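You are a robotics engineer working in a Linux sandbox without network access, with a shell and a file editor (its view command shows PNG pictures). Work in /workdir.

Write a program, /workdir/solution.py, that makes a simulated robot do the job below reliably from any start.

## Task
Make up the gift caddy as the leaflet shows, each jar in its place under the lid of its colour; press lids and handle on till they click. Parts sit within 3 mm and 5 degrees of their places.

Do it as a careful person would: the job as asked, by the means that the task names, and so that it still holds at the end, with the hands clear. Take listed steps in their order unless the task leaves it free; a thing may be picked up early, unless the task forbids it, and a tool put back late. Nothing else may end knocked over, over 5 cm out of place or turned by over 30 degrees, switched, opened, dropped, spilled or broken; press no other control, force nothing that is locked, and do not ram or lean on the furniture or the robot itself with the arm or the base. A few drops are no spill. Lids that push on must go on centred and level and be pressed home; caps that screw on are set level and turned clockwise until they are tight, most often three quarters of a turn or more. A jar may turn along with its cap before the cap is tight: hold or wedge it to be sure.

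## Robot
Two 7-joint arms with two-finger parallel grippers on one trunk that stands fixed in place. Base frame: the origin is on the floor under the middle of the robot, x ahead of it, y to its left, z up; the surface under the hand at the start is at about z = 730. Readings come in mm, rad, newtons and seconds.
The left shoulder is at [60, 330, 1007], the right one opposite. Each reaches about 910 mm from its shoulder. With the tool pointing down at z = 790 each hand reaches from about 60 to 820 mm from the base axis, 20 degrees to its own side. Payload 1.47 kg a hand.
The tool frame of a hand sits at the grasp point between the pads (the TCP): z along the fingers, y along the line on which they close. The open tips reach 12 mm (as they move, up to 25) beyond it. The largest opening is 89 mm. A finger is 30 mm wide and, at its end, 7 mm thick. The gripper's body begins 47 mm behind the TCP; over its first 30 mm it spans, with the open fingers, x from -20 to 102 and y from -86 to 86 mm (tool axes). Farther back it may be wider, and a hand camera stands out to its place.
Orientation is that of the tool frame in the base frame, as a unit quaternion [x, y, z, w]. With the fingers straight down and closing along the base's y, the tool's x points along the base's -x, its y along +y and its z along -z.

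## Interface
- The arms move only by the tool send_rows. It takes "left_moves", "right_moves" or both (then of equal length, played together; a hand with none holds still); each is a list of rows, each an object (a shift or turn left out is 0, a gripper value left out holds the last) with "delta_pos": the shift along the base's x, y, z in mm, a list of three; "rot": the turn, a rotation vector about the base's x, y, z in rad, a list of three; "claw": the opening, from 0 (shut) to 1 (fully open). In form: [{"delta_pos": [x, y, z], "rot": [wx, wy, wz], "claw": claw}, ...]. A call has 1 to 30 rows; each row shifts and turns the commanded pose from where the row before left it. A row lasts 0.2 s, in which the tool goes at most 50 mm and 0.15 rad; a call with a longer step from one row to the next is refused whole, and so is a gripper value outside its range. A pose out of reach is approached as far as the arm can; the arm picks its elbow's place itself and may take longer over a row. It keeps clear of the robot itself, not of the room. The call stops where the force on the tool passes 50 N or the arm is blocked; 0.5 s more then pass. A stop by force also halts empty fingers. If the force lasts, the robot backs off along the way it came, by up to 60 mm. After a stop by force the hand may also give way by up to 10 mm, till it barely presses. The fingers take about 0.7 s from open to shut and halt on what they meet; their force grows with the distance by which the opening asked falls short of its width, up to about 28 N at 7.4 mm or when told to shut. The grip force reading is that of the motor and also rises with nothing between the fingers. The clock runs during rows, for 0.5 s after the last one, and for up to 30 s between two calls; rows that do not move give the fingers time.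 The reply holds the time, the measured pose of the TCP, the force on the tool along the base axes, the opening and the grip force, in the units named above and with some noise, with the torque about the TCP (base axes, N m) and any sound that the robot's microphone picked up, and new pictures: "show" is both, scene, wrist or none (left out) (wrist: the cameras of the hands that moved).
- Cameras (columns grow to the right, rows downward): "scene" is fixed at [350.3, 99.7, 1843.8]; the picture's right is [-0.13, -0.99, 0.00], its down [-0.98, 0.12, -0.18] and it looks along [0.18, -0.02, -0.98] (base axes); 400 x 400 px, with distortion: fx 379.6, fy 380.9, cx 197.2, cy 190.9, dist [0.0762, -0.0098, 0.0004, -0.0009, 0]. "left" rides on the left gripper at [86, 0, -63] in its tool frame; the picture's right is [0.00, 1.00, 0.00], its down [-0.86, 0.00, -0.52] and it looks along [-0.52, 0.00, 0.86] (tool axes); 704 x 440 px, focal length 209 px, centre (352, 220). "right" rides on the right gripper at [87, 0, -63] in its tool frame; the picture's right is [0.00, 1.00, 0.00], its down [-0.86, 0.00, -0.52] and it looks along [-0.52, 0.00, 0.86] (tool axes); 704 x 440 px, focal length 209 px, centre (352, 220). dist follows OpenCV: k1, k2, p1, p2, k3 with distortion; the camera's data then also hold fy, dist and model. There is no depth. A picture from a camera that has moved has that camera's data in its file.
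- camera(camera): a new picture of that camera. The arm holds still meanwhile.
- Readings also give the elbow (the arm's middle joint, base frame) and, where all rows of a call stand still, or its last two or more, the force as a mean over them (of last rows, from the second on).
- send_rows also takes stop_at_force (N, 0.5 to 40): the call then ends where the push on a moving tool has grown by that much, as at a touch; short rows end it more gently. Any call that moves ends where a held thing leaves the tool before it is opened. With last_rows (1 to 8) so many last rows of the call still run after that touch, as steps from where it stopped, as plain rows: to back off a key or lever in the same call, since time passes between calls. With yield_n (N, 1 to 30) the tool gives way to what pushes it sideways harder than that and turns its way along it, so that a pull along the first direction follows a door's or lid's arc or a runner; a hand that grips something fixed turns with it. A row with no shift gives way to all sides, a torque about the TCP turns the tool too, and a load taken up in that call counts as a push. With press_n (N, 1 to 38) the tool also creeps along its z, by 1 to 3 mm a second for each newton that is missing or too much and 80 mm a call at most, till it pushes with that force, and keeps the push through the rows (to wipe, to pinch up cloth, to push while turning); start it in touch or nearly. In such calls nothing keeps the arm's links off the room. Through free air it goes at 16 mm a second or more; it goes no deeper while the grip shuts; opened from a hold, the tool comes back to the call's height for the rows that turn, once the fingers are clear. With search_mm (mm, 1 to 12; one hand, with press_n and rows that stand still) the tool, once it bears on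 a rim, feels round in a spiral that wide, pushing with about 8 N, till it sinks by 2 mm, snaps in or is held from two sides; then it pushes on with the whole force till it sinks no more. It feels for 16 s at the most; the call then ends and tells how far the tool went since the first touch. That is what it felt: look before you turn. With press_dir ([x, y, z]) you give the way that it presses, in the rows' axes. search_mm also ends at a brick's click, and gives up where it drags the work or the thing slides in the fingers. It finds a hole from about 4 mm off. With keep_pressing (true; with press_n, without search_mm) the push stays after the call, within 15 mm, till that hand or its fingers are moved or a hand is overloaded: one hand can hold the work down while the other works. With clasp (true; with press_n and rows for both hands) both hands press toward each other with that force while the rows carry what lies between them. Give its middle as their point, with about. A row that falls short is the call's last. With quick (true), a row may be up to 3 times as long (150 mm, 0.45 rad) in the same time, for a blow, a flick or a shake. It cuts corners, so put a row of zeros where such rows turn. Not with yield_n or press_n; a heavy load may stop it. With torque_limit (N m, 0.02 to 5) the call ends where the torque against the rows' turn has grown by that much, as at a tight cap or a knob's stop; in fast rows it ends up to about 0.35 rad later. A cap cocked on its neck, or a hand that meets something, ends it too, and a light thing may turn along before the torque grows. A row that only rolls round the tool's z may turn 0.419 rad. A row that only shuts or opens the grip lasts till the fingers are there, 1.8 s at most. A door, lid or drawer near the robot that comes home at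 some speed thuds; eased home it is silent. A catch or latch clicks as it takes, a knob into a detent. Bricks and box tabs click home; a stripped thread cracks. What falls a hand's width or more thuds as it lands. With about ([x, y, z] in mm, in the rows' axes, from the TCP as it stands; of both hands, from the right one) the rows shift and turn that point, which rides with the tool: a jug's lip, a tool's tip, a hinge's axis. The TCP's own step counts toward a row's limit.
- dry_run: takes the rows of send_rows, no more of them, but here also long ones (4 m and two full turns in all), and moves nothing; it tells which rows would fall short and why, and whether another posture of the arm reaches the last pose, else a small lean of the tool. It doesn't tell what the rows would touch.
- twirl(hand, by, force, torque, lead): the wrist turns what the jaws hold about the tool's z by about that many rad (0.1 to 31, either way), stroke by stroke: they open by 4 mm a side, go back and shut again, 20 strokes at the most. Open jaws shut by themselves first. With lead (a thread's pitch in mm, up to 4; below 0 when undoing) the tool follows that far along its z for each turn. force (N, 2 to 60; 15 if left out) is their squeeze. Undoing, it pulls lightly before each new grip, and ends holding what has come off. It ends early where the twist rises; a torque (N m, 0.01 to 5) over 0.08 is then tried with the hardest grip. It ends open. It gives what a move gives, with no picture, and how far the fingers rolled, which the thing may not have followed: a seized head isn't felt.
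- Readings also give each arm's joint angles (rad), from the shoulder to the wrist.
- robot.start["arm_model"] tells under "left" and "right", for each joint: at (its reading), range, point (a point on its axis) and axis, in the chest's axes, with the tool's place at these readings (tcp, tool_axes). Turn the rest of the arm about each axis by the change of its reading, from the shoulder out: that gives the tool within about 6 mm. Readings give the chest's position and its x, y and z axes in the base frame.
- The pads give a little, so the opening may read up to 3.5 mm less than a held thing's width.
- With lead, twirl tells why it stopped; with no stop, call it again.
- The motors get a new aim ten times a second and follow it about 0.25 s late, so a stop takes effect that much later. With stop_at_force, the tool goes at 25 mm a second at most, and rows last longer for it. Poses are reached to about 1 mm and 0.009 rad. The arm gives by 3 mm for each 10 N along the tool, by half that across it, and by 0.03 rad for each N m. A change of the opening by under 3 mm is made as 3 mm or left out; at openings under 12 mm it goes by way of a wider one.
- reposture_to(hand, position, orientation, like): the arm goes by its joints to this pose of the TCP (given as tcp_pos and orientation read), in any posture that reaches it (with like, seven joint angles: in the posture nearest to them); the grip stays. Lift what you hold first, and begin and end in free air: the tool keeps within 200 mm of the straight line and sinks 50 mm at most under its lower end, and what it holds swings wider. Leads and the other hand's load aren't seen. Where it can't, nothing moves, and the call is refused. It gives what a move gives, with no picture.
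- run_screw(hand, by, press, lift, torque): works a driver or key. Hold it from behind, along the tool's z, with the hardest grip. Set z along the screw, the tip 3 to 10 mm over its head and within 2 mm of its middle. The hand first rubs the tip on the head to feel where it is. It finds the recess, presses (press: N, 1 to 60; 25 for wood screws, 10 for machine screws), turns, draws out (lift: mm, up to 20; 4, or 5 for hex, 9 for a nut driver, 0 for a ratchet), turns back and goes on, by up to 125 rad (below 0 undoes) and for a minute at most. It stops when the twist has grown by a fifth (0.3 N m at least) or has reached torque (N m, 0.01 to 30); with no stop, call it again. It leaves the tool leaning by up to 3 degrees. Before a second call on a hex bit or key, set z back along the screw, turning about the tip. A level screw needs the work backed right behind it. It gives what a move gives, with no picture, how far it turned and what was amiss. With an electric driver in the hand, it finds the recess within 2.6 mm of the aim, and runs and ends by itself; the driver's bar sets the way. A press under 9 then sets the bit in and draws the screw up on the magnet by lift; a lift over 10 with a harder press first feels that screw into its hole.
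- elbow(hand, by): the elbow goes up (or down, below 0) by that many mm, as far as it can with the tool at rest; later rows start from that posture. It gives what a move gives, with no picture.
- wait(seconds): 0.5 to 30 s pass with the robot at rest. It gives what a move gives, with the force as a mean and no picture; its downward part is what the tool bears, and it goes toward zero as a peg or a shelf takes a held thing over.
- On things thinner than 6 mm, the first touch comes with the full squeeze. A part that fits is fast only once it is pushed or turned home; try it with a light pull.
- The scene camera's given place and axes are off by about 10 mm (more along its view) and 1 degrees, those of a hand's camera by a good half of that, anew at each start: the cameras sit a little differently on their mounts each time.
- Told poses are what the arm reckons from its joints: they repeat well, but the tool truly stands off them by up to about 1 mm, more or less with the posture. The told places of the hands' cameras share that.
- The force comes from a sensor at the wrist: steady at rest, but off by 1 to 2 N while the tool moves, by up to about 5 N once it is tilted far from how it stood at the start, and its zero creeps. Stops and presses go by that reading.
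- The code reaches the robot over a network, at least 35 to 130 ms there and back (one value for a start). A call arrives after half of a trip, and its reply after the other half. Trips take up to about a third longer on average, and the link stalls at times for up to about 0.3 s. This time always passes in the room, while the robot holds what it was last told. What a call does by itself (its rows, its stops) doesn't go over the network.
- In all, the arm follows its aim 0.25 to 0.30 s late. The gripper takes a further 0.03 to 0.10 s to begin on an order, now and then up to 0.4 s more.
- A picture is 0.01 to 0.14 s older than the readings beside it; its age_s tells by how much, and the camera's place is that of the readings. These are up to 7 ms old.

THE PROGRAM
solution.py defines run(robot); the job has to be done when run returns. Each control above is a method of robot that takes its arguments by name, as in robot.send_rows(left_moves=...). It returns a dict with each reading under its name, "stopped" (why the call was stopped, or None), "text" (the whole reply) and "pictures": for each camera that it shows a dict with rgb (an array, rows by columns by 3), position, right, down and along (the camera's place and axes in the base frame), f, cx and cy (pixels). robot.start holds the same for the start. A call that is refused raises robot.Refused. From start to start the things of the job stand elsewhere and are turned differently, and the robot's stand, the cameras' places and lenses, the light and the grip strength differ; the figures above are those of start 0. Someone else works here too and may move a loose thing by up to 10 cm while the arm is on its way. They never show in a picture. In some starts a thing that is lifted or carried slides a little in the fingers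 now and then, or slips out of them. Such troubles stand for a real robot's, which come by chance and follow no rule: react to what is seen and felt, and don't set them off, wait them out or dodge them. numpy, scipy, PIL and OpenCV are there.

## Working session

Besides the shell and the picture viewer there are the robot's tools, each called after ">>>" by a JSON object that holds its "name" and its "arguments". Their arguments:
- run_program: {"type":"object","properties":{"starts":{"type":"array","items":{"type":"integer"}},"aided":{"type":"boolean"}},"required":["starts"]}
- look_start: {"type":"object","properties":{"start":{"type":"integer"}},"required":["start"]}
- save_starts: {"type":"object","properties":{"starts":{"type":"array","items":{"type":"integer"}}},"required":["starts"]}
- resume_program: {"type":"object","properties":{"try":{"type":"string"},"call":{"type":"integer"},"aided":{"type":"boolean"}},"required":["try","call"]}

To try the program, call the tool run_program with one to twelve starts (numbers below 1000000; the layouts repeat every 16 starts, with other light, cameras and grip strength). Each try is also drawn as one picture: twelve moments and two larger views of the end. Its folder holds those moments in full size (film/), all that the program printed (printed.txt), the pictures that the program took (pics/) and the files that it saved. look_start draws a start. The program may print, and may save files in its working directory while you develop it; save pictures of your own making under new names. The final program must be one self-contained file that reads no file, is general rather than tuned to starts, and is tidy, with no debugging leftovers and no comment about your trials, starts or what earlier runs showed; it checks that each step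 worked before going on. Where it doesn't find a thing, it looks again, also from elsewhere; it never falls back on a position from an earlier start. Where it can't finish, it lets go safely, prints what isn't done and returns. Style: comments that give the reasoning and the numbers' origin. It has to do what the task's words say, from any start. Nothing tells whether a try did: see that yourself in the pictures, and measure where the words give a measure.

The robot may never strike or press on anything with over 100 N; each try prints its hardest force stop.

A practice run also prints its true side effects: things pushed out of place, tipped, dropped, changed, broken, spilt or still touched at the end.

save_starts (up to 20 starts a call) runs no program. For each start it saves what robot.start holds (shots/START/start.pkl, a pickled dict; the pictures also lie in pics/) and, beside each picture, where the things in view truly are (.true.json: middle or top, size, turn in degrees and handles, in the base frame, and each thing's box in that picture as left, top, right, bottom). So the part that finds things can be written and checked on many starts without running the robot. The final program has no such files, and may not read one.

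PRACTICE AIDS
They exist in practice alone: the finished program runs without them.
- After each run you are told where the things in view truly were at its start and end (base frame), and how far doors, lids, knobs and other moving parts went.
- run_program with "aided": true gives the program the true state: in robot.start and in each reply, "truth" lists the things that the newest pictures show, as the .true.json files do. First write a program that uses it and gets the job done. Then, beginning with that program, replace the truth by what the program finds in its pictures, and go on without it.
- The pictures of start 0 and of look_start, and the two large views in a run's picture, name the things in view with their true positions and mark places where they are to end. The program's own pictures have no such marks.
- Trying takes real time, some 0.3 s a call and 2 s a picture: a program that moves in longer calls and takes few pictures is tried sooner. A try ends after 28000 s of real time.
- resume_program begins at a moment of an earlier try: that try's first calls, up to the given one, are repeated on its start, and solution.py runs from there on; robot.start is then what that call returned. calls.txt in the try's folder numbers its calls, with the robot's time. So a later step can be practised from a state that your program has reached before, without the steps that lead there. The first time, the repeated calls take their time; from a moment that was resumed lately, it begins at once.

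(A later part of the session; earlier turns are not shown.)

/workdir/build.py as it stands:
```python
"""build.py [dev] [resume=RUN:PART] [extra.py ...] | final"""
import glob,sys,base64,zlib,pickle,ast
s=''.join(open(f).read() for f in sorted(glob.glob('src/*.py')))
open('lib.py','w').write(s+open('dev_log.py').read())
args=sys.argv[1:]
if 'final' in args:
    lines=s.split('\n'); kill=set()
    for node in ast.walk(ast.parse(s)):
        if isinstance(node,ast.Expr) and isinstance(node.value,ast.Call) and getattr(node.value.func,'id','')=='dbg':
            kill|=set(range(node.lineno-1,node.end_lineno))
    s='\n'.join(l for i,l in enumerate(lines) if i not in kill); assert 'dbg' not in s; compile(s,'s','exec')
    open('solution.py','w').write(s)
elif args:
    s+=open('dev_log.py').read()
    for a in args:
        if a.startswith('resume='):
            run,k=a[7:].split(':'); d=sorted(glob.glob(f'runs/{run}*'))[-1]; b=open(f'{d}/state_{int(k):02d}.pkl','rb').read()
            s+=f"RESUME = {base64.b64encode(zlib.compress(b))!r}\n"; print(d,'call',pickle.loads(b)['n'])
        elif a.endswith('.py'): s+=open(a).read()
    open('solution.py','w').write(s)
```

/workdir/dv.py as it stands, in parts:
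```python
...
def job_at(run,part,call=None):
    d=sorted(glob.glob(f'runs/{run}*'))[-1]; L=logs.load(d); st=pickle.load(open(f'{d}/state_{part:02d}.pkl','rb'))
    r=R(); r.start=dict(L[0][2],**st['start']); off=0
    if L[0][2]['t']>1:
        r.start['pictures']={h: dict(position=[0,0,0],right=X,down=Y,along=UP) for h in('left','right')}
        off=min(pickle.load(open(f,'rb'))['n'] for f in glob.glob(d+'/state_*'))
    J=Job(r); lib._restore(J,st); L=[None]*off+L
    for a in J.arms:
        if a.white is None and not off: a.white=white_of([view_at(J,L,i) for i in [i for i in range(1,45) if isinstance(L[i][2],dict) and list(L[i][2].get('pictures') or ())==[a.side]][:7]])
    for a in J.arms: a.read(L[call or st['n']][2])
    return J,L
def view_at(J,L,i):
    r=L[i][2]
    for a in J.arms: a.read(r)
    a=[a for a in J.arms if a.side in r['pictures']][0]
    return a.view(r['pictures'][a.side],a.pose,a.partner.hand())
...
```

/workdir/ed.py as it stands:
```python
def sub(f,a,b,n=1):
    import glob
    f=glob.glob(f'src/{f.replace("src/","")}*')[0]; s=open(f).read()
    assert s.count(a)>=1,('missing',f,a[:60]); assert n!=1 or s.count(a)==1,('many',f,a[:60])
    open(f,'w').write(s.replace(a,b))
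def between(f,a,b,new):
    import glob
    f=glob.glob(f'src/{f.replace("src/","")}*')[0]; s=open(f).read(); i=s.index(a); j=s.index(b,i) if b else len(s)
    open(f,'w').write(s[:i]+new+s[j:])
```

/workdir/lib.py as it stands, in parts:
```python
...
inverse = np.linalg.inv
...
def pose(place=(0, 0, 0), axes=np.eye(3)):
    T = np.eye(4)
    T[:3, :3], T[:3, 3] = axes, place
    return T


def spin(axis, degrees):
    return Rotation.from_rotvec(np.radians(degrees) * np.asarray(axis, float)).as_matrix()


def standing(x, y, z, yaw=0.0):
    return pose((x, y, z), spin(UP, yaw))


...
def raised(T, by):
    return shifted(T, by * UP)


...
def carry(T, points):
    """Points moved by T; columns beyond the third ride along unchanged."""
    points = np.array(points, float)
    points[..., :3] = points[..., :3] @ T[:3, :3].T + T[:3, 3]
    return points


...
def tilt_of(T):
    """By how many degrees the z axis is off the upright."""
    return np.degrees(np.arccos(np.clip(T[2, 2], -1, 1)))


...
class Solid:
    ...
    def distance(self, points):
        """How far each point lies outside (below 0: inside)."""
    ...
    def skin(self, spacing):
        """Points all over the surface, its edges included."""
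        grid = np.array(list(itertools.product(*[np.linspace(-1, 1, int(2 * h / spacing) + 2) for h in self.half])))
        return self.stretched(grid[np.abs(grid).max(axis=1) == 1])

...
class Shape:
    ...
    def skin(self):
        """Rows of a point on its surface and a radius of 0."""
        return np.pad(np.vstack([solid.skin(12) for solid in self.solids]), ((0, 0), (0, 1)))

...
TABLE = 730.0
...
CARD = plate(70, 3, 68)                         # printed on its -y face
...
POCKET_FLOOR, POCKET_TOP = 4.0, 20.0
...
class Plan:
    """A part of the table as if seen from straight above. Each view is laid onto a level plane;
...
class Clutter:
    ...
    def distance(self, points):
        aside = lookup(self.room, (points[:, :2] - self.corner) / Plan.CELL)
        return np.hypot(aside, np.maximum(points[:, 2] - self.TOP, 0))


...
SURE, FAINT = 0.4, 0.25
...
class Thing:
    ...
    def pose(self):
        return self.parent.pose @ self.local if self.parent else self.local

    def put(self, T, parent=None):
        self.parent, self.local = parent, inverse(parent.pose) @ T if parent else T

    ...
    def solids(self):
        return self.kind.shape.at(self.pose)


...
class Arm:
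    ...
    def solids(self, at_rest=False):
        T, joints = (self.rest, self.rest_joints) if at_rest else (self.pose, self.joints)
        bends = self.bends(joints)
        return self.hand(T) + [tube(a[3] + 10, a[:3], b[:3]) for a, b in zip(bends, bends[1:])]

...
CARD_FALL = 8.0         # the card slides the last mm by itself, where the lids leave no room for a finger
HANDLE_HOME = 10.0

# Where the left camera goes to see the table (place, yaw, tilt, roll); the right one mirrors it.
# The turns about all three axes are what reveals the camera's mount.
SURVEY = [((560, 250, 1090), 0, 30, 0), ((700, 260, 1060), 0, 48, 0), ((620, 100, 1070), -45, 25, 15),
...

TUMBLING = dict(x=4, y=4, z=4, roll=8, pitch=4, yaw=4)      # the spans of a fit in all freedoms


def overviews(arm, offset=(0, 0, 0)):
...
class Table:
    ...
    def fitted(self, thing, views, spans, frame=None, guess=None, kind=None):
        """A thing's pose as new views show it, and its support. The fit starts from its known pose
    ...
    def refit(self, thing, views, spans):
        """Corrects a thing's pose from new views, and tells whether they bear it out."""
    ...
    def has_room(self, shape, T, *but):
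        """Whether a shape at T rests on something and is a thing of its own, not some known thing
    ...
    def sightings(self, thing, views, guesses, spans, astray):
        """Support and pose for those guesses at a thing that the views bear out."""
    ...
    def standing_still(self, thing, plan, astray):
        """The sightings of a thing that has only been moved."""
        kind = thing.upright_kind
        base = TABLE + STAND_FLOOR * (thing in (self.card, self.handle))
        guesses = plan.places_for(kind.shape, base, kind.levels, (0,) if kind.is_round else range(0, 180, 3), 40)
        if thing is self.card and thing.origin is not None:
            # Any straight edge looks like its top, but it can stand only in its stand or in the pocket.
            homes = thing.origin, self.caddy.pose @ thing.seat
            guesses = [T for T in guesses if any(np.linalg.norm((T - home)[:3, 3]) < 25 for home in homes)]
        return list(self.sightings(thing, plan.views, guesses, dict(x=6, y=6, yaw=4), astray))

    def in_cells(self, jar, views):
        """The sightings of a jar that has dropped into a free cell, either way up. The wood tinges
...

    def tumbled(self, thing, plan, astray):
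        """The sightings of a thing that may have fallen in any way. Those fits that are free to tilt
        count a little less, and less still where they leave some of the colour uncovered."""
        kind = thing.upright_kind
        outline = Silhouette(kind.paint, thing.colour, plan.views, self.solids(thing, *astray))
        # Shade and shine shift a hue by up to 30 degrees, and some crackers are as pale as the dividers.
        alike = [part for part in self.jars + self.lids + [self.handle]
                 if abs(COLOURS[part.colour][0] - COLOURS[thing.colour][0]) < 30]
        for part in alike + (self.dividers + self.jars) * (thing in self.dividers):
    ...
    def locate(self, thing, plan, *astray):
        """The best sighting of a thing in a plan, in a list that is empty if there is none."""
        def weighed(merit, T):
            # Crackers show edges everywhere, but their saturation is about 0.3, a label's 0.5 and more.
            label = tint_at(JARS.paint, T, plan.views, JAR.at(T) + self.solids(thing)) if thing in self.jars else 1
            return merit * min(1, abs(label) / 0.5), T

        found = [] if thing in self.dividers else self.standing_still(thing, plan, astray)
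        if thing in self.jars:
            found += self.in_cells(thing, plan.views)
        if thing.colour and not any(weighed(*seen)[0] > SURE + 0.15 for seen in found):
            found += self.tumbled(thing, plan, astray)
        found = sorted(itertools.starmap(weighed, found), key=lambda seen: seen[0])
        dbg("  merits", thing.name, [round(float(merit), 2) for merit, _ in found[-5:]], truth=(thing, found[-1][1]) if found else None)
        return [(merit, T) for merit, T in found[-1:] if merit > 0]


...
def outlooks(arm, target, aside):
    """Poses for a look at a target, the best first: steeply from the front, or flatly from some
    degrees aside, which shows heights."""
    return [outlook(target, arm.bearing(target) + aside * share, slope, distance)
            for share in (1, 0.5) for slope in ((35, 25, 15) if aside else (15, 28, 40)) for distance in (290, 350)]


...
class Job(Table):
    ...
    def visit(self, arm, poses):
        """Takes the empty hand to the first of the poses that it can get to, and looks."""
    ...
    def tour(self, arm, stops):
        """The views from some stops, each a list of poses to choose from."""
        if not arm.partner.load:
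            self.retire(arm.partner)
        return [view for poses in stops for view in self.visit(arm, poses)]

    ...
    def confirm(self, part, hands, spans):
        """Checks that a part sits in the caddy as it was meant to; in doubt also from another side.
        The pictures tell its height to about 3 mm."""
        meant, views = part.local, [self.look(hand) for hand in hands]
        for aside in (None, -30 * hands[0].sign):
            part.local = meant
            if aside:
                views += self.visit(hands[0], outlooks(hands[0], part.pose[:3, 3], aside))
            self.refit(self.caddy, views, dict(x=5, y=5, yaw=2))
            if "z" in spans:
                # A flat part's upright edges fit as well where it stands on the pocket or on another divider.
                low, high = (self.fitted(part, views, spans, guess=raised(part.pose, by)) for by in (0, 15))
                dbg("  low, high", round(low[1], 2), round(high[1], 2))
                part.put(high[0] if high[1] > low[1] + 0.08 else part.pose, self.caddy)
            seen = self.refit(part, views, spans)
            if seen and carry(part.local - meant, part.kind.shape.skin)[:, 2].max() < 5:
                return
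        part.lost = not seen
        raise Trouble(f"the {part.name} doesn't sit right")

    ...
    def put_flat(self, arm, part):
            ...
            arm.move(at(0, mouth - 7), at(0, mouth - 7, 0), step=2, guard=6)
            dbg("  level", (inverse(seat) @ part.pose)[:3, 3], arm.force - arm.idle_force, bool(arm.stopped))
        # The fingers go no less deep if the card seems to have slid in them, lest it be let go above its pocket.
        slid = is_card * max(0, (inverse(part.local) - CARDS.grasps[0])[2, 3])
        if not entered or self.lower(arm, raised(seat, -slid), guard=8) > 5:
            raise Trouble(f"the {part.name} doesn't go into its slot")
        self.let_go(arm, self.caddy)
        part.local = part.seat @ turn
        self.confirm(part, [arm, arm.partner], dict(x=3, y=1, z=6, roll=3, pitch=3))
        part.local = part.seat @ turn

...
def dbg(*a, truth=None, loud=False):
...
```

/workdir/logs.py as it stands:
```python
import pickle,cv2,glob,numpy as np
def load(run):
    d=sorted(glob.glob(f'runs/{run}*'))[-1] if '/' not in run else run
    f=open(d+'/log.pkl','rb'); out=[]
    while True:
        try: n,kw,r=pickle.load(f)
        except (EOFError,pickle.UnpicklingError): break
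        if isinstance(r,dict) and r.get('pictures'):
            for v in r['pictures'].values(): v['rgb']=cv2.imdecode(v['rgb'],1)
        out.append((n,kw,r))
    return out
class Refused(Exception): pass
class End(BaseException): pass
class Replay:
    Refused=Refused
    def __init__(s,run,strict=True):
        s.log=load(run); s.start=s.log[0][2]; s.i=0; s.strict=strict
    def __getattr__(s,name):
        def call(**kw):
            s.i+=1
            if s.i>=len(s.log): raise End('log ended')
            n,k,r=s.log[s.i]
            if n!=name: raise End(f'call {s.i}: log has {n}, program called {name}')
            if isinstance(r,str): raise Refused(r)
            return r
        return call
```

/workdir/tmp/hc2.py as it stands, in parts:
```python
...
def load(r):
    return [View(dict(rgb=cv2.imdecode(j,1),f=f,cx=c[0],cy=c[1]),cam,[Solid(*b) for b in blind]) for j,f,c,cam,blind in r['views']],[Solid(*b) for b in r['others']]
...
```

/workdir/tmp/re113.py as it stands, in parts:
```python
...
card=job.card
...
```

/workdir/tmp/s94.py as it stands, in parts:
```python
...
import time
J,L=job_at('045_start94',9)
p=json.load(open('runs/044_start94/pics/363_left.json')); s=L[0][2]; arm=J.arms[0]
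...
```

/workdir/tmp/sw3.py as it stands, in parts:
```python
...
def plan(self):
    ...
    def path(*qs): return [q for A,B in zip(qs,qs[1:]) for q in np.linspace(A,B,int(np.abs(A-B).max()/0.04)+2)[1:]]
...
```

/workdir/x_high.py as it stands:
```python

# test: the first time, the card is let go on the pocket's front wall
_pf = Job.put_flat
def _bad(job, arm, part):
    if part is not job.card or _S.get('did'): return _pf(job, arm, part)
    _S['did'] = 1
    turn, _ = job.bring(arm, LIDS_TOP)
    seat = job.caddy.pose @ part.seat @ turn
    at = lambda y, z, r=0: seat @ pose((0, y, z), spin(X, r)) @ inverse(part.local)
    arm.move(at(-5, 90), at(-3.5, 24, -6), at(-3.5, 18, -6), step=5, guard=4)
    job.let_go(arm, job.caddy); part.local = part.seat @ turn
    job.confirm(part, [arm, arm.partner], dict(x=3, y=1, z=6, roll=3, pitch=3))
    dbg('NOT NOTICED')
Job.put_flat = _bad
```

```bash
cd /workdir; d=$(ls -d runs/049*); cut -c1-200 $d/dbg.txt | grep -v "press" | head -80; grep -v "press\|candidate" runs/048_start108/dbg.txt | sed -n 8,70p | cut -c1-170
```

```text
 33    65 long divider: left cost 19.7 tilt 24 x -4 yaw -90 -> -96 [ 0.2  0.5  0.1  1.9  0.5  0.7 -1.7]
 36    88   fit long divider: 0.92 [ 0.7  0.3  0. ] [ 0.   0.  -0.4]  ERR [ 0.6  1.1  0. ]
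 38    92   gripped 4.0 [ 0.2 -0.   0. ] [-0.1 -0.1 -0.1]
 43   103   in hand 2 0.56 0.58  [-0.2 -1.7 -1.1]  ERR [ 1.6  1.4  0.9]
 43   103   held  ERR [ 1.5  0.1 -0.2]
 43   103   fit caddy: 0.60 [-0.2 -1.2  0. ] [ 0.   0.   0.1]  ERR [ 0.5 -0.3  0. ]
 45   108   entered True [ 2.1 -0.5 38.6] [-0.2  0.1 -0.3]
 46   110   flush [-1.1  0.1 38.8] [-0.2 -2.3  0. ] False
 47   112   level [-1.6  0.7 32.4] [-0.4 -0.7 -0.4] False
 48   115   lowered [ 0.2  0.2 -0.4] [ 0.2  0.   0.7] False
 52   120   fit caddy: 0.68 [-0.9  2.8  0. ] [ 0.  0.  0.]  ERR [-0.4  0.5  0. ]
 52   120   fit long divider: 0.84 [ 0.2 -0.2 -1. ] [ 0.2  0.9 -0. ]  ERR [ 1.1  0.9 -1. ]
 52   120 first short divider: left cost 14.6 tilt 0 x -26 yaw -90 -> -6 [ 0.4  0.4 -0.   1.9 -0.   0.8 -1.1]
 56   129   fit first short divider: 0.86 [ 0.5 -0.7  0. ] [ 0.   0.  -0.4]  ERR [ 0.4  0.2  0. ]
 58   132   gripped 4.0 [-0.7  0.   0. ] [-0.3  0.   0.5]
 63   146   in hand 2 0.64 0.64  [-1.1  0.1 -0.9]  ERR [ 0.7  1.1  0.5]
 63   146   held  ERR [ 0.6  1.1 -0.4]
 63   146   fit caddy: 0.48 [ 0.3 -2.5  0. ] [ 0.   0.  -0.5]  ERR [-0.  -1.9  0. ]
 63   146 find again caddy
 70   166   merits caddy [0.45, 0.84]  ERR [-0.3  0.   0. ]
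 70   166 found caddy 0 [ 737.   87.  730.]  ERR [-0.3  0.   0. ]
 72   177   entered True [  1.8   0.6  37.5] [-0.1 -0.5  0. ]
 73   178   flush [-1.5  0.5 39.4] [ 2.5 -0.1  0.8] False
 74   182   level [ 0.5 -0.9 36.6] [-0.7  0.5  3.9] False
 75   183   lowered [ 0.8 -1.  35.1] [ 0.   0.2  1.2] True
 75   183 TROUBLE the first short divider doesn't go into its slot
 80   191   in hand 2 0.65 0.63  [-1.2  0.1  0.2]  ERR [ 1.1  1.6 -0.6]
 80   191   held  ERR [ 0.1  1.7 -0.3]
 80   191   fit caddy: 0.52 [-2.4  1.   0. ] [ 0.   0.   0.7]  ERR [-0.4 -1.3  0. ]
 82   197   entered True [ 2.8 -0.  38.6] [ 0.3  0.7  0.3]
 83   198   flush [-1.9 -0.1 39.7] [ 1.9  0.3  0.8] False
 84   202   level [  0.4   0.   35.9] [-0.7  0.6  2.2] True
 85   203   lowered [-0.5 -0.  34.7] [-0.1  0.5  1. ] True
 85   203 TROUBLE the first short divider doesn't go into its slot
 90   210   in hand 2 0.6 0.6  [ 0.7 -0.1  1.1]  ERR [-0.   1.8 -1.8]
 90   210   held  ERR [ 0.2  1.8 -0.7]
 90   210   fit caddy: 0.53 [-1.  0.  0.] [ 0.   0.   0.5]  ERR [ 0.6 -1.3  0. ]
 92   215   entered True [  2.3   0.7  38.5] [ 0.1  0.1  0.3]
 93   217   flush [-1.7 -0.3 40.3] [ 1.7 -0.4  1.4] False
 94   220   level [-0.2  1.5 32.6] [-0.5  1.8  1.1] False
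 95   224   lowered [-0.2 -0.2  0.2] [-0.4  1.   1.5] False
 99   228   fit caddy: 0.57 [-2.   0.7  0. ] [ 0.   0.   0.1]  ERR [-0.4  2.4  0. ]
 99   228   fit first short divider: 0.79 [-1.5 -0.5 -0.5] [ 0.4  0.3 -0. ]  ERR [-1.7  1.3 -0.5]
 99   228 second short divider: left cost 15.6 tilt 12 x -27 yaw -90 -> -5 [ 0.3  0.3  0.1  2.2  0.3  0.6 -1.4]
103   237   fit second short divider: 0.90 [ 0.6 -0.5  0. ] [ 0.   0.  -0.2]  ERR [ 0.4  0.5  0. ]
105   241   gripped 4.0 [-0.2  0.  -0.2] [ 0.2  0.   0.1]
110   253   in hand 2 0.71 0.72  [-0.9  0.1 -0.9]  ERR [ 1.   1.3  0.1]
110   253   held  ERR [ 0.2  1.4 -0.7]
110   253   fit caddy: 0.57 [ 1.5 -2.5  0. ] [ 0.   0.  -0.1]  ERR [ 1.2 -0.1  0. ]
112   258   entered True [ 2.4 -0.1 38.4] [ 0.2 -0.1  0. ]
113   259   flush [-1.7 -0.6 39. ] [ 2.7 -0.7  0. ] False
114   263   level [-0.8  1.  32.5] [ 0.4  0.  -0.5] False
115   266   lowered [-0.8 -0.1 -0.7] [ 0.2  1.   0.5] False
119   270   fit caddy: 0.58 [-1.5 -1.2  0. ] [ 0.   0.  -0.1]  ERR [ 0.7 -0.2  0. ]
119   270   fit second short divider: 0.85 [-1.7  0.4 -0.8] [-0.7 -0.  -0. ]  ERR [-0.3  1.2 -0.8]
119   270 red jar: left cost 16.9 tilt 15 x -1 yaw 0 -> -15 [ 0.   0.6 -0.   1.7 -0.   0.6  0.1]
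124   280   fit red jar: 0.59 [-0.7 -1.   0. ] [ 0.  0.  0.]  ERR [-0.5  0.4  0. ]
126   284   gripped 53.3 [-0.1  0.   0.1] [ 0.3 -0.1  2. ]
128   288   in hand 1 0.59 0.58  [ 1.5 -0.4  1.5]  ERR [-0.4  1.8  0.4]
128   288   fit caddy: 0.70 [-1.3 -1.2  0. ] [ 0.   0.  -0.5]  ERR [-0.6 -1.4  0. ]
130   294   lowered [ 0.3  0.7  0.4] [-0.8  0.   2.4] False
133   297   fit caddy: 0.56 [-0.  -0.6  0. ] [ 0.   0.   0.2]  ERR [-0.6 -2.1  0. ]
133   297   fit red jar: 0.58 [-0.2  0.   0. ] [ 0.  0.  0.]  ERR [-0.7  1.5  0. ]ls: cannot access 'runs/049*': No such file or directory
cut: /dbg.txt: No such file or directory
```

```bash
cd /workdir; d=$(ls -d runs/050*); cut -c1-200 $d/dbg.txt | grep -v "press" | head -60; python - <<'E'
import cv2,numpy as np,glob
fs=sorted(glob.glob('runs/050_start113/pics/*.png'))[:12]
print(fs)
fs=[f for f in fs if 'scene' not in f][-8:][:6]
ims=[cv2.imread(f) for f in fs]
for f,i in zip(fs,ims): cv2.putText(i,f.split('/')[-1],(5,20),0,0.7,(0,255,255),2)
cv2.imwrite('tmp/v.png',np.vstack([np.hstack(ims[i:i+2]) for i in range(0,6,2)]))
E
```

```text
407     0 handle: right cost 33.4 tilt 45 x -38 yaw -0 -> 83 [-1.4  0.6  1.4  2.3 -1.8  0.5  1.4]
407     0 card: left cost 25.4 tilt 13 x 28 yaw -90 -> -99 [ 0.   0.9 -0.   1.1 -0.   0.9 -1.5]
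410   861   fit card: 0.75 [ 0.3 -3.3  0. ] [ 0.  0.  0.]  ERR [-1.  -2.1  0. ]
412   865   gripped 3.6 [-0.  -0.  -0.1] [-1.9  0.1  0.2]
419   880   in hand 2 0.43 0.42  [ 0.1  0.4 -1.2]  ERR [-0.5 -2.7  0.9]
419   880   held  ERR [-0.4 -2.  -0.1]
419   880   fit caddy: 0.60 [ 1.6 -0.3  0. ] [ 0.   0.  -0.1]  ERR [-0.5  0.4  0. ]
424   889   fit caddy: 0.50 [ 0.1 -0.1  0. ] [ 0.   0.  -0.1]  ERR [-0.4  0.3  0. ]
424   889   low, high 0.37 0.43
424   889   fit card: 0.37 [ 0.5  0.6  2.3] [ 1.2  2.9 -0. ]  ERR [ -1.7  -0.1 -12.7]
424   889   fit caddy: 0.50 [ 0.  -0.1  0. ] [ 0.  0. -0.]  ERR [-0.4  0.2  0. ]
424   889   low, high 0.38 0.42
424   889   fit card: 0.38 [ 0.5  0.6  2.3] [ 1.2  2.8  0. ]  ERR [ -1.7  -0.1 -12.7]
424   889 TROUBLE the card doesn't sit right
424   889 find again card
432   909   merits card []
446   936   merits card []
461   964   merits card []
461   964 TROUBLE can't find the card
461   964 find again card
469   983   merits card []
483  1010   merits card []
498  1038   candidate card [ 645.3   98.2  734. ] [ 0.  0.  1.] 0.27  ERR [-13.7 -13.8 -15. ]
498  1038   merits card []
498  1038 TROUBLE can't find the card
498  1038 find again card
506  1056   merits card []
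520  1082   merits card []
535  1110   candidate card [ 644.5   97.3  734. ] [ 0.  0.  1.] 0.31  ERR [-14.5 -14.7 -15. ]
535  1110   merits card []
535  1110 TROUBLE can't find the card
535  1110 find again card
542  1127   merits card []
556  1154   merits card []
571  1182   merits card []
571  1182 TROUBLE can't find the card
571  1182 find again card
578  1198   merits card []
592  1225   candidate card [ 646.4  116.1  734. ] [ 0.  0.  1.] 0.3  ERR [-12.6   4.1 -15. ]
592  1225   merits card []
607  1253   merits card []
607  1253 TROUBLE can't find the card
607  1253 find again card
614  1270   merits card []
628  1296   merits card []
643  1324   merits card []
643  1324 TROUBLE can't find the card
643  1324 find again card
650  1341   merits card []
664  1368   merits card []
679  1398   candidate card [ 644.9   96.7  734. ] [ 0.  0.  1.] 0.32  ERR [-14.1 -15.3 -15. ]
679  1398   merits card []
679  1398 TROUBLE can't find the card
679  1398 find again card
686  1414   merits card []
700  1441   candidate card [ 644.5  112.3  734. ] [ 0.  0.  1.] 0.31  ERR [-14.5   0.3 -15. ]
700  1441   merits card []
715  1469   candidate card [ 644.3   93.4  734. ] [ 0.  0.  1.] 0.28  ERR [-14.7 -18.6 -15. ]
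715  1469   merits card []
715  1469 TROUBLE can't find the card
['runs/050_start113/pics/456_left.png', 'runs/050_start113/pics/459_left.png', 'runs/050_start113/pics/465_left.png', 'runs/050_start113/pics/469_right.png', 'runs/050_start113/pics/473_left.png', 'runs/050_start113/pics/474_right.png', 'runs/050_start113/pics/478_left.png', 'runs/050_start113/pics/480_left.png', 'runs/050_start113/pics/482_left.png', 'runs/050_start113/pics/485_left.png', 'runs/050_start113/pics/487_left.png', 'runs/050_start113/pics/489_left.png']
```

View /workdir/tmp/v.png

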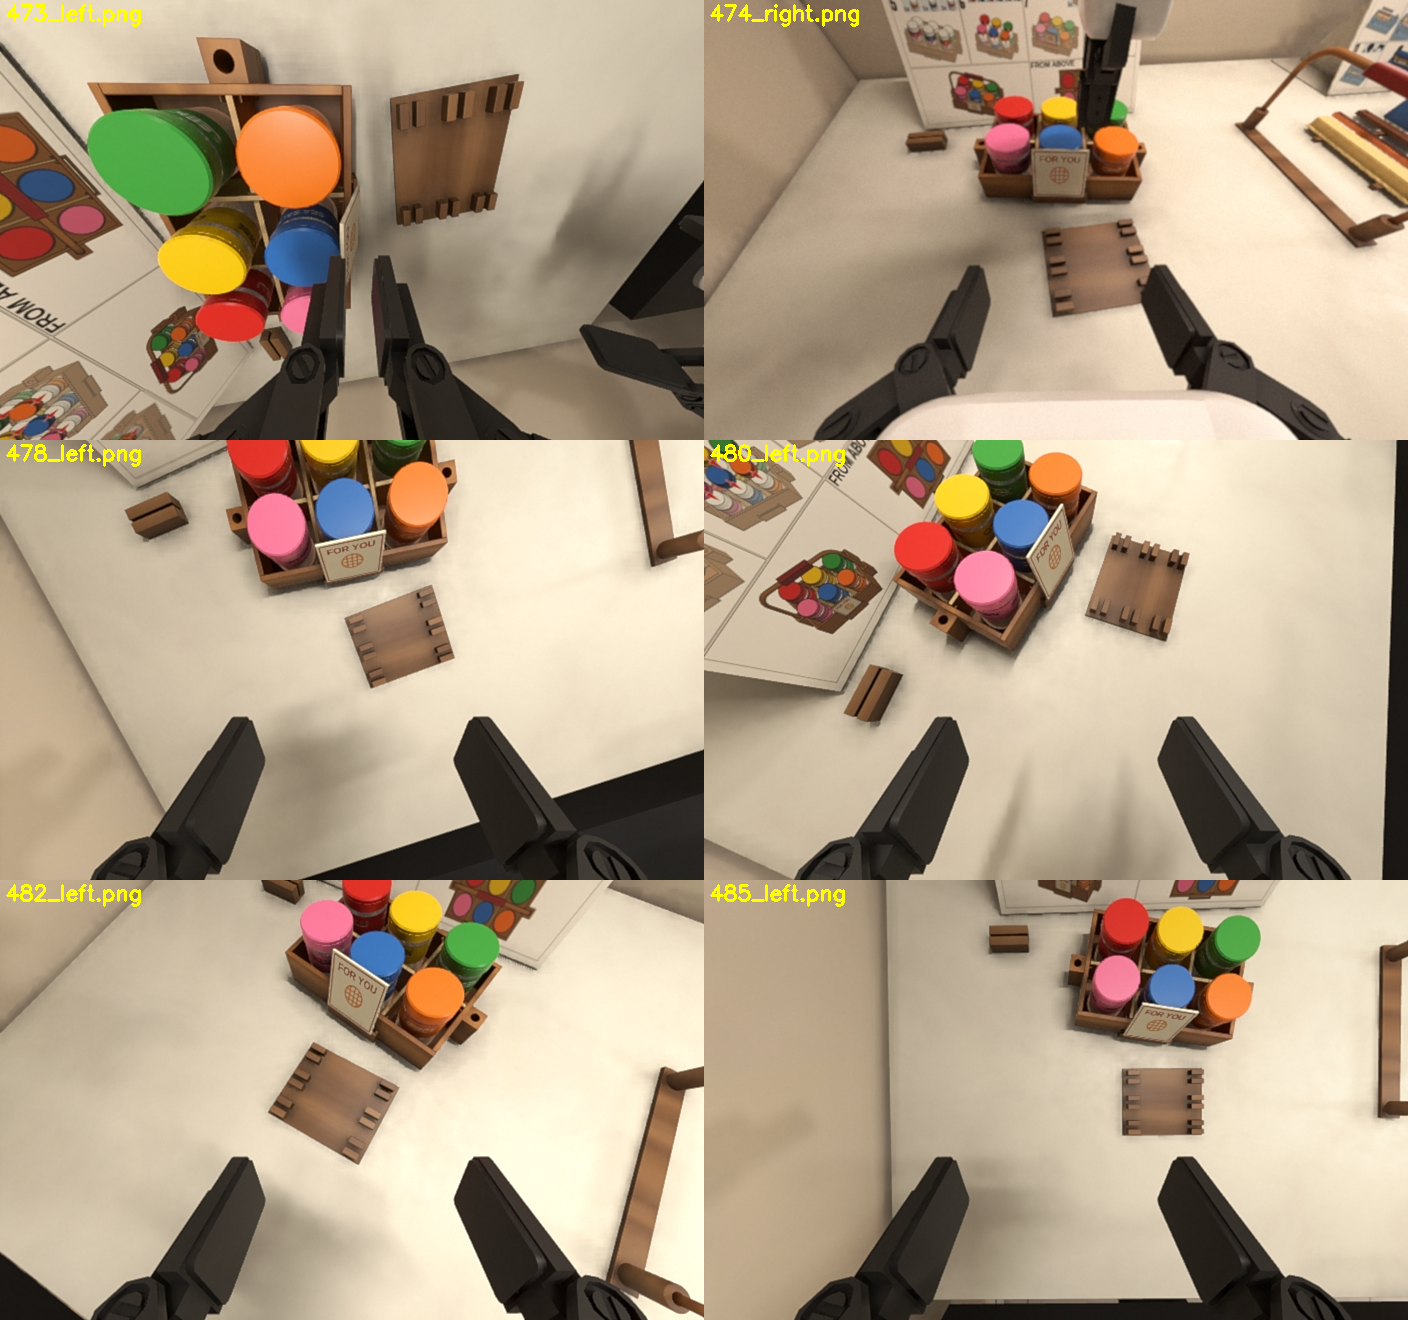

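```bash
cd /workdir; cat > tmp/e7.py <<'E'
from ed import *
sub('75','''HANDLE_HOME = 10.0
''','''HANDLE_HOME = 10.0
# From its seat to where a card stands on the pocket's front wall and leans on the caddy's rim.
PERCHED = pose((0, -3.5, POCKET_TOP - POCKET_FLOOR), spin(X, -10))
''')
sub('90','''            if "z" in spans:
                # A flat part's upright edges fit as well where it stands on the pocket or on another divider.
                low, high = (self.fitted(part, views, spans, guess=raised(part.pose, by)) for by in (0, 15))
''','''            if part is self.card:
                # Its upright edges fit just as well if it stands on the pocket, so the two poses are compared.
                low, high = (self.fitted(part, views, spans, guess=part.pose @ T) for T in (pose(), PERCHED))
''')
sub('90','''views += self.visit(hands[0], outlooks(hands[0], part.pose[:3, 3], aside))''','''views += self.tour(hands[0], [outlooks(hands[0], part.pose[:3, 3], aside)])''')
sub('75','''but it can stand only in its stand or in the pocket.''','''but it can stand only in its stand, or in or on the pocket.''')
sub('75','''< 25 for home in homes)]
''','''< 25 for home in homes)]
            guesses += [homes[1], homes[1] @ PERCHED]
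''')
E
PYTHONPATH=.:$PYTHONPATH python tmp/e7.py; python build.py; python tmp/re113b.py | sed -n 8,20p; cat > tmp/t50.py <<'E'
import sys; sys.path.insert(0,'.')
from dv import *
J,L=job_at('050',15)
J.caddy.put(standing(733,99.4,TABLE,-9)); card=J.card; card.origin=card.pose; card.local,card.parent=card.seat,J.caddy
ids=[i for i in range(408,470) if isinstance(L[i][2],dict) and L[i][2].get('pictures')]; print(ids)
V=lambda *n:[view_at(J,L,i) for i in n]
vs=V(423,424)
for T in (pose(),PERCHED): 
    P,s=J.fitted(card,vs,dict(x=3,y=1,z=6,roll=3,pitch=3),guess=card.pose@T); print(s,(inverse(card.pose)@P)[:3,3],tilt_of(P))
for T in (pose(),PERCHED): 
    pts=carry(card.pose@T,CARD.skin[:,:3]); print('room',J.has_room(CARD,card.pose@T,card),np.percentile(np.min([s.distance(pts) for s in J.solids(card)],axis=0),[25,50,75]))
vs=V(*[i for i in ids if 424<i<=432])
for a in J.arms: a.pose,a.joints=a.rest,a.rest_joints
print(J.locate(card,Plan(vs,card.pose[:2,3]-250,card.pose[:2,3]+250)))
E
python tmp/t50.py
```

```text
  in hand 2 0.41 0.42  [-0.09 -0.64 -3.05]
[-0.13 -0.9  -0.97] False
  fit caddy: 0.54 [-0.53 -1.68  0.  ] [0.   0.   0.37]
  low, high 0.46 0.7
  fit card: 0.69 [-0.01  0.02  0.12] [-0.22  0.06 -0.  ]
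the right hand has no clear way False [[1. 0. 0. 0.]
 [0. 1. 0. 0.]
 [0. 0. 1. 0.]
 [0. 0. 0. 1.]]
None
fit [[-78.5   0.    4. ]
 [-78.5   0.   72. ]]
24 [58] False
[410, 415, 419, 423, 424, 428, 430, 432, 434, 436, 438, 440, 442, 444, 446, 449, 451, 453, 455, 457, 459, 461, 465, 467, 469]
0.385857118487378 [-0.7  0.4  2.4] 2.8279579752255413
0.542005609134947 [-0.9 -3.1 17.4] 13.381108313806134
room False [ 1.   3.7 13. ]
room True [ 2.6  7.2 11.7]
   dbg   candidate card [651.8 115.1 750. ] [ 0.2 -0.   1. ] 0.59
   dbg   merits card [0.59]
[(0.594305142529316, array([[ -0.2,   1. ,   0.2, 651.8],
       [ -1. ,  -0.2,  -0. , 115.1],
       [  0. ,  -0.2,   1. , 750. ],
       [  0. ,   0. ,   0. ,   1. ]]))]
```

```bash
cd /workdir; cat > tmp/e7.py <<'E'
from ed import *
between('90','''            if part is self.card:
                # Its upright''','''            seen = self.refit(part, views, spans)''','''            if part is self.card:
                part.put(dict(self.at_pocket(views)).popitem()[1] if 0 else part.pose, self.caddy)
''')
sub('90','''            if part is self.card:
                part.put(dict(self.at_pocket(views)).popitem()[1] if 0 else part.pose, self.caddy)
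''','''            for _, T in self.at_pocket(views) if part is self.card else ():
                part.put(T, self.caddy)
''')
sub('90','''[arm, arm.partner], dict(x=3, y=1, z=6, roll=3, pitch=3))''','''[arm, arm.partner], SLOTTED)''')
sub('75','''TUMBLING = dict(x=4, y=4, z=4, roll=8, pitch=4, yaw=4)      # the spans of a fit in all freedoms
''','''TUMBLING = dict(x=4, y=4, z=4, roll=8, pitch=4, yaw=4)      # the spans of a fit in all freedoms
SLOTTED = dict(x=3, y=1, z=6, roll=3, pitch=3)              # those for a flat part in its slot
''')
between('75','''            # Any straight edge looks like its top, but''','''        return list(self.sightings(thing, plan.views, guesses, dict(x=6''','''            # Any straight edge looks like its top, but away from the caddy it can stand only in its stand.
            guesses = [T for T in guesses if np.linalg.norm((T - thing.origin)[:3, 3]) < 25]
''')
sub('75','''    def tumbled(self, thing, plan, astray):''','''    def at_pocket(self, views):
        """The sighting of the card in its pocket or, if that fits clearly better, on it. Its upright
        edges fit either pose."""
        seat = self.caddy.pose @ self.card.seat
        low, high = (self.fitted(self.card, views, SLOTTED, guess=seat @ T) for T in (pose(), PERCHED))
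        dbg("  low, high", round(low[1], 2), round(high[1], 2))
        T, support = high if high[1] > low[1] + 0.08 else low
        return [(support, T)] * (support > SURE)

    def tumbled(self, thing, plan, astray):''')
sub('75','''            found += self.in_cells(thing, plan.views)
''','''            found += self.in_cells(thing, plan.views)
        if thing is self.card and thing.origin is not None:
            found += self.at_pocket(plan.views)
''')
E
PYTHONPATH=.:$PYTHONPATH python tmp/e7.py; python build.py; cat > tmp/t50.py <<'E'
import sys; sys.path.insert(0,'.')
from dv import *
J,L=job_at('050',15)
J.caddy.put(standing(733,99.4,TABLE,-9)); card=J.card; card.origin=card.pose; card.local,card.parent=card.seat,J.caddy
ids=[i for i in range(408,470) if isinstance(L[i][2],dict) and L[i][2].get('pictures')]
V=lambda *n:[view_at(J,L,i) for i in n]
print('absent'); J.at_pocket(V(415,419))
print('perched'); J.at_pocket(V(423,424)); J.at_pocket(V(423,424,428)); J.at_pocket(V(428,430,432)); J.at_pocket(V(434,436,438,440,442,444,446))
for run in ('048_start113','048_start108','046_start94','046_start104','045_start94','032_start50','032_start51'):
    J,L=job_at(run,15); n=pickle.load(open(glob.glob(f'runs/{run}/state_15.pkl')[0],'rb'))['n']
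    ids=[i for i in range(n-90,len(L)) if isinstance(L[i][2],dict) and L[i][2].get('pictures') and 'scene' not in L[i][2]['pictures']]
    b=[i for i in ids if i<=n]; a=[i for i in ids if i>n]; print(run,b,a)
    print(' absent'); J.at_pocket(V(*b[-3:])); J.at_pocket(V(*b[-7:])); J.at_pocket(V(*a[1:3]))
    print(' seated'); J.at_pocket(V(*a[3:5])); J.at_pocket(V(*a[3:8]))
E
python tmp/t50.py
```

```text
absent
   dbg   low, high 0.6 0.4
perched
   dbg   low, high 0.39 0.54
   dbg   low, high 0.4 0.56
   dbg   low, high 0.46 0.75
   dbg   low, high 0.41 0.63
048_start113 [317, 321, 335, 339, 343, 356, 360, 364, 375, 379, 383, 401, 407] [410, 415, 419, 428, 429, 435, 440, 443]
 absent
   dbg   low, high 0.09 0.1
   dbg   low, high 0.09 0.16
   dbg   low, high 0.48 0.4
 seated
   dbg   low, high 0.51 0.46
   dbg   low, high 0.48 0.38
048_start108 [260, 266, 270, 274, 285, 291, 295, 299, 313, 319, 324, 328, 341, 347] [351, 356, 359, 367, 368, 374, 379, 382]
 absent
   dbg   low, high 0.33 0.36
   dbg   low, high 0.24 0.29
   dbg   low, high 0.49 0.57
 seated
   dbg   low, high 0.77 0.61
   dbg   low, high 0.62 0.55
046_start94 [293, 297, 301, 315, 320, 324, 338, 344, 348, 352, 364, 370, 376] [380, 385, 389, 397, 398, 405, 410, 413, 415, 417, 421]
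 absent
   dbg   low, high 0.1 0.11
   dbg   low, high 0.2 0.29
   dbg   low, high 0.48 0.42
 seated
   dbg   low, high 0.7 0.53
   dbg   low, high 0.58 0.41
046_start104 [268, 272, 285, 289, 293, 303, 307, 311, 328, 334, 339, 343, 354] [357, 362, 365, 373, 374, 380, 385, 388]
 absent
   dbg   low, high 0.07 0.06
   dbg   low, high 0.13 0.27
   dbg   low, high 0.6 0.49
 seated
   dbg   low, high 0.73 0.6
   dbg   low, high 0.66 0.54
045_start94 [504, 517, 523, 527, 531, 544, 549, 553, 565, 571, 575, 579, 591] [595, 600, 604, 612, 613, 620, 625, 628]
 absent
   dbg   low, high 0.16 0.19
   dbg   low, high 0.19 0.24
   dbg   low, high 0.53 0.44
 seated
   dbg   low, high 0.65 0.5
   dbg   low, high 0.57 0.46
032_start50 [286, 292, 297, 301, 313, 318, 322, 332, 338, 342, 346, 357, 363] [367, 372, 375, 383, 384, 388, 393, 396]
 absent
   dbg   low, high 0.16 0.26
   dbg   low, high 0.2 0.21
   dbg   low, high 0.42 0.49
 seated
   dbg   low, high 0.89 0.51
   dbg   low, high 0.8 0.5
032_start51 [242, 246, 250, 275, 279, 283, 295, 301, 306, 310, 323, 329] [334, 339, 342, 350, 351, 357, 362, 365]
 absent
   dbg   low, high 0.17 0.23
   dbg   low, high 0.21 0.19
   dbg   low, high 0.59 0.5
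 seated
   dbg   low, high 0.83 0.56
   dbg   low, high 0.75 0.6
```

```bash
cd /workdir; python build.py dev resume=048_start113:15 x_high.py
```

```text
runs/048_start113 call 407
```

>>> {"name": "resume_program", "arguments": {"try": "048_start113", "call": 407, "aided": true}}

```text
start 113: the program ran to its end; ended at 982 s after 79 calls; force stops 0; side effects: none; picture: runs/051_start113/film.png
truly, at the start (base frame, mm): gift caddy middle [732.0, 98.0, 753.0], turned -100.0 degrees; long divider middle [590.0, 80.0, 754.0], turned -90.0 degrees; short divider middle [510.0, 80.0, 754.0], turned -90.0 degrees; short divider middle [550.0, 80.0, 754.0], turned -90.0 degrees; red cracker jar middle [879.0, 427.0, 765.0], turned 43.0 degrees; yellow cracker jar middle [732.0, 437.0, 765.0], turned -165.0 degrees; green cracker jar middle [565.0, 259.0, 765.0], turned -34.0 degrees; pink cracker jar middle [427.0, 251.0, 765.0], turned 176.0 degrees; blue cracker jar middle [623.0, 368.0, 765.0], turned 138.0 degrees; orange cracker jar middle [523.0, 385.0, 765.0], turned -31.0 degrees; gift card middle [810.0, 325.0, 768.0], turned -90.0 degrees; red jar lid middle [464.0, -176.0, 737.0], turned -158.0 degrees; yellow jar lid middle [583.0, -216.0, 737.0], turned 41.0 degrees; green jar lid middle [423.0, 170.0, 737.0], turned -13.0 degrees; pink jar lid middle [442.0, 78.0, 737.0], turned -85.0 degrees; blue jar lid middle [622.0, -111.0, 737.0], turned 149.0 degrees
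truly, at the end (base frame, mm): gift caddy middle [729.0, 100.0, 753.0], turned -99.0 degrees; long divider middle [733.0, 98.0, 756.0], turned -99.0 degrees; short divider middle [726.0, 63.0, 756.0], turned -9.0 degrees; short divider middle [739.0, 134.0, 756.0], turned -10.0 degrees; red cracker jar middle [780.0, 163.0, 771.0], turned 29.0 degrees; yellow cracker jar middle [768.0, 95.0, 771.0], turned 150.0 degrees; green cracker jar middle [757.0, 23.0, 771.0], turned -48.0 degrees; pink cracker jar middle [708.0, 175.0, 771.0], turned 176.0 degrees; blue cracker jar middle [696.0, 106.0, 771.0], turned 120.0 degrees; orange cracker jar middle [684.0, 34.0, 771.0], turned -88.0 degrees; gift card middle [650.0, 119.0, 761.0], turned -99.0 degrees; red jar lid middle [780.0, 163.0, 803.0], turned -128.0 degrees; yellow jar lid middle [768.0, 95.0, 803.0], turned 41.0 degrees; green jar lid middle [757.0, 23.0, 803.0], turned -28.0 degrees; pink jar lid middle [708.0, 175.0, 803.0], turned -69.0 degrees; blue jar lid middle [696.0, 106.0, 803.0], turned 149.0 degrees
Trying again: the card doesn't sit right.
Trying again: the fingers missed the card.
Trying again: the fingers missed the card.
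Trying again: the fingers missed the card.
Trying again: the fingers missed the card.
Trying again: the fingers missed the card.
Trying again: the fingers missed the card.
Trying again: the fingers missed the card.
Trying again: the fingers missed the card.
Stopped: the fingers missed the card. Not in place: long divider, first short divider, second short divider, red jar, yellow jar, green jar, pink jar, blue jar, orange jar, red lid, yellow lid, green lid, pink lid, blue lid, orange lid, card, handle.
486 t981 cpu 9
```

```bash
cd /workdir; d=$(ls -d runs/* | tail -1); echo $d; cut -c1-200 $d/dbg.txt | grep -v "press" | head -60
```

```text
runs/051_start113
407     0 handle: right cost 33.4 tilt 45 x -38 yaw -0 -> 83 [-1.4  0.6  1.4  2.3 -1.8  0.5  1.4]
407     0 card: left cost 25.4 tilt 13 x 28 yaw -90 -> -99 [ 0.   0.9 -0.   1.1 -0.   0.9 -1.5]
410   861   fit card: 0.70 [ 0.3 -3.2  0. ] [ 0.  0.  0.]  ERR [-1.1 -2.   0. ]
412   865   gripped 3.6 [ 0.1 -0.   0. ] [-1.4  0.   0.4]
419   878   in hand 2 0.41 0.45 SLID [-0.2 -0.8 -3.1]  ERR [ 0.3 -2.1  1.8]
419   878   held  ERR [ 0.1 -3.1 -1.3]
419   878   fit caddy: 0.60 [ 1.6 -0.2  0. ] [ 0.   0.  -0.2]  ERR [-0.4  0.4  0. ]
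424   888   fit caddy: 0.44 [ 0. -0.  0.] [ 0.   0.  -0.1]  ERR [-0.4  0.4  0. ]
424   888   low, high 0.43 0.57
424   888   fit card: 0.57 [ 0.3 -0.   2.2] [-0.1  0.9 -0. ]  ERR [ 1.1 -0.8  0.6]
428   897   fit caddy: 0.35 [ 0.9 -0.   0. ] [ 0.  0. -0.]  ERR [ 0.6  0.4  0. ]
428   897   low, high 0.33 0.59
428   897   fit card: 0.52 [-0.2  0.8  3.5] [ 0.8  0.4 -0. ]  ERR [ 1.7  1.6  1.2]
428   897 TROUBLE the card doesn't sit right
428   897 card: left cost 22.4 tilt 0 x 28 yaw -99 -> -99 [ 0.4  0.7  0.   1.3 -0.   1.2 -1.3]
431   903   fit card: 0.56 [-0.4 -2.1  0. ] [ 0.  0. -0.]  ERR [ 1.3 -0.5  1.2]
433   907   no grip 0.0 None [ 0.3 -0.1  0.1]
435   909 TROUBLE the fingers missed the card
435   909 card: left cost 22.3 tilt 0 x 28 yaw -99 -> -99 [ 0.4  0.7  0.   1.3 -0.   1.2 -1.3]
437   911   fit card: 0.48 [-1.  -0.3  0. ] [ 0.  0. -0.]  ERR [ 9.4 -6.8 23.2]
439   915   no grip 0.0 None [ 0.6  0.   0.7]
441   918 TROUBLE the fingers missed the card
441   918 card: left cost 22.3 tilt 0 x 28 yaw -99 -> -99 [ 0.4  0.7  0.   1.3 -0.   1.1 -1.3]
443   920   fit card: 0.50 [-0.8 -3.7  0. ] [-0.   0.  -0.3]  ERR [  8.6 -10.5  23.2]
445   924   no grip 0.0 None [-0.4 -0.3 -0.2]
447   926 TROUBLE the fingers missed the card
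447   926 card: left cost 22.4 tilt 0 x 28 yaw -99 -> -99 [ 0.4  0.7  0.   1.3 -0.   1.2 -1.3]
449   928   fit card: 0.48 [-0.6 -2.3  0. ] [-0.  -0.   0.3]  ERR [  8.  -12.8  23.2]
451   932   no grip 0.0 None [ 0.6 -0.1 -0.1]
453   934 TROUBLE the fingers missed the card
453   934 card: left cost 22.3 tilt 0 x 28 yaw -99 -> -99 [ 0.4  0.7  0.   1.3 -0.   1.2 -1.3]
455   937   fit card: 0.50 [-0.5 -2.3  0. ] [-0.   0.   0.2]  ERR [  7.5 -15.   23.2]
457   941   no grip 0.0 None [ 0.1  0.4 -0.4]
459   944 TROUBLE the fingers missed the card
459   944 card: left cost 22.3 tilt 0 x 28 yaw -99 -> -99 [ 0.4  0.7  0.   1.3 -0.   1.2 -1.3]
461   946   fit card: 0.48 [-0.4 -2.1  0. ] [-0.   0.   0.2]  ERR [  7.1 -17.1  23.2]
463   950   no grip 0.0 None [ 0.5  0.3  0.4]
465   952 TROUBLE the fingers missed the card
465   952 card: left cost 22.3 tilt 0 x 28 yaw -99 -> -99 [ 0.4  0.7  0.   1.3 -0.   1.2 -1.3]
467   954   fit card: 0.48 [ 0.2  0.   0. ] [ 0.  -0.  -0.4]  ERR [  7.3 -17.1  23.2]
469   958   no grip 0.0 None [ 0.4 -0.4 -0.7]
471   961 TROUBLE the fingers missed the card
471   961 card: left cost 22.3 tilt 0 x 28 yaw -99 -> -99 [ 0.4  0.7  0.   1.3 -0.   1.2 -1.3]
473   963   fit card: 0.50 [-0.2 -0.6  0. ] [ 0.  -0.   0.2]  ERR [  7.1 -17.7  23.2]
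475   967   no grip 0.0 None [-0.1 -0.   0.1]
477   969 TROUBLE the fingers missed the card
477   969 card: left cost 22.3 tilt 0 x 28 yaw -99 -> -99 [ 0.4  0.7  0.   1.3 -0.   1.2 -1.3]
480   973   fit card: 0.56 [ 0.2  0.5  0. ] [ 0.   0.   0.2]  ERR [  7.3 -17.2  23.2]
482   976   no grip 0.0 None [-0.2  0.2 -0.1]
484   979 TROUBLE the fingers missed the card
484   979 STOPPED Traceback (most recent call last):
  File "solution.py", line 2445, in run
    self.persist(self.install, part)
    ~~~~~~~~~~~~^^^^^^^^^^^^^^^^^^^^
  File "solution.py", line 2526, in _saving
    return _persist(job, step, *how)
  File "solution.py", line 2414, in persist
    return step(*how)
  File "solution.py", line 2389, in install
    self.fetch(part)
```

```bash
cd /workdir; cat src/10_geometry.py | sed -n 1,104p
```

```text
"""Makes up the gift caddy in the leaflet's order: long divider, short dividers, jars, lids, card, handle.

Both hand cameras first look over the table. That reveals their true mounts, and the kit is found by
laying each part's edges on the pictures. Then each part is looked at from close by, gripped by the
hand that can best bring it to its place, looked at again over the caddy, set in by feel and checked.
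What has been moved or has slipped is searched for, set upright if need be, and taken anew.

Lengths are in mm, forces in N and angles in degrees unless told otherwise. Poses are in the base frame.
"""

import contextlib
import dataclasses
import functools
import itertools

import cv2
import numpy as np
from scipy import fft
from scipy.optimize import least_squares, linear_sum_assignment
from scipy.spatial.transform import Rotation

X, Y, UP = np.eye(3)
inverse = np.linalg.inv


# ---------------------------------------------------------------- poses (4 x 4, mm and degrees)

def pose(place=(0, 0, 0), axes=np.eye(3)):
    T = np.eye(4)
    T[:3, :3], T[:3, 3] = axes, place
    return T


def spin(axis, degrees):
    return Rotation.from_rotvec(np.radians(degrees) * np.asarray(axis, float)).as_matrix()


def standing(x, y, z, yaw=0.0):
    return pose((x, y, z), spin(UP, yaw))


def shifted(T, by):
    return pose(T[:3, 3] + by, T[:3, :3])


def raised(T, by):
    return shifted(T, by * UP)


def backed(T, by):
    """A tool's pose drawn back between its pads: straight up if they stand upright, and the more
    along the fingers the flatter they lie."""
    up = UP - T[2, 1] * T[:3, 1]
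    return shifted(T, by * unit(up - (1 - np.linalg.norm(up)) * T[:3, 2]))


def swung(axis, degrees, pivot):
    """A turn about an axis through the pivot."""
    R = spin(axis, degrees)
    return pose(pivot - R @ pivot, R)


def carry(T, points):
    """Points moved by T; columns beyond the third ride along unchanged."""
    points = np.array(points, float)
    points[..., :3] = points[..., :3] @ T[:3, :3].T + T[:3, 3]
    return points


def turn_between(A, B):
    """The rotation vector (base axes, rad) that takes A's axes to B's."""
    return Rotation.from_matrix(B[:3, :3] @ A[:3, :3].T).as_rotvec()


def between(A, B, share):
    turn = Rotation.from_rotvec(share * turn_between(A, B)).as_matrix()
    return pose(A[:3, 3] + share * (B[:3, 3] - A[:3, 3]), turn @ A[:3, :3])


def steps_between(A, B, length):
    """How many steps lead from A to B if each goes at most that many mm, or 3 mrad for each mm."""
    return int(max(np.linalg.norm(B[:3, 3] - A[:3, 3]), np.linalg.norm(turn_between(A, B)) / 0.003) / length) + 1


def yaw_of(T):
    return np.degrees(np.arctan2(T[1, 0], T[0, 0]))


def tilt_of(T):
    """By how many degrees the z axis is off the upright."""
    return np.degrees(np.arccos(np.clip(T[2, 2], -1, 1)))


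def wrapped(degrees):
    return (degrees + 180) % 360 - 180


def unit(v):
    return v / (np.linalg.norm(v, axis=-1, keepdims=True) + 1e-12)


def tool_axes(yaw, tilt, roll=0):
    """Fingers down with the camera toward yaw; tilt leans the tips that way, roll sideways."""
    return spin(UP, yaw) @ spin(Y, -tilt) @ spin(X, 180 + roll)
```

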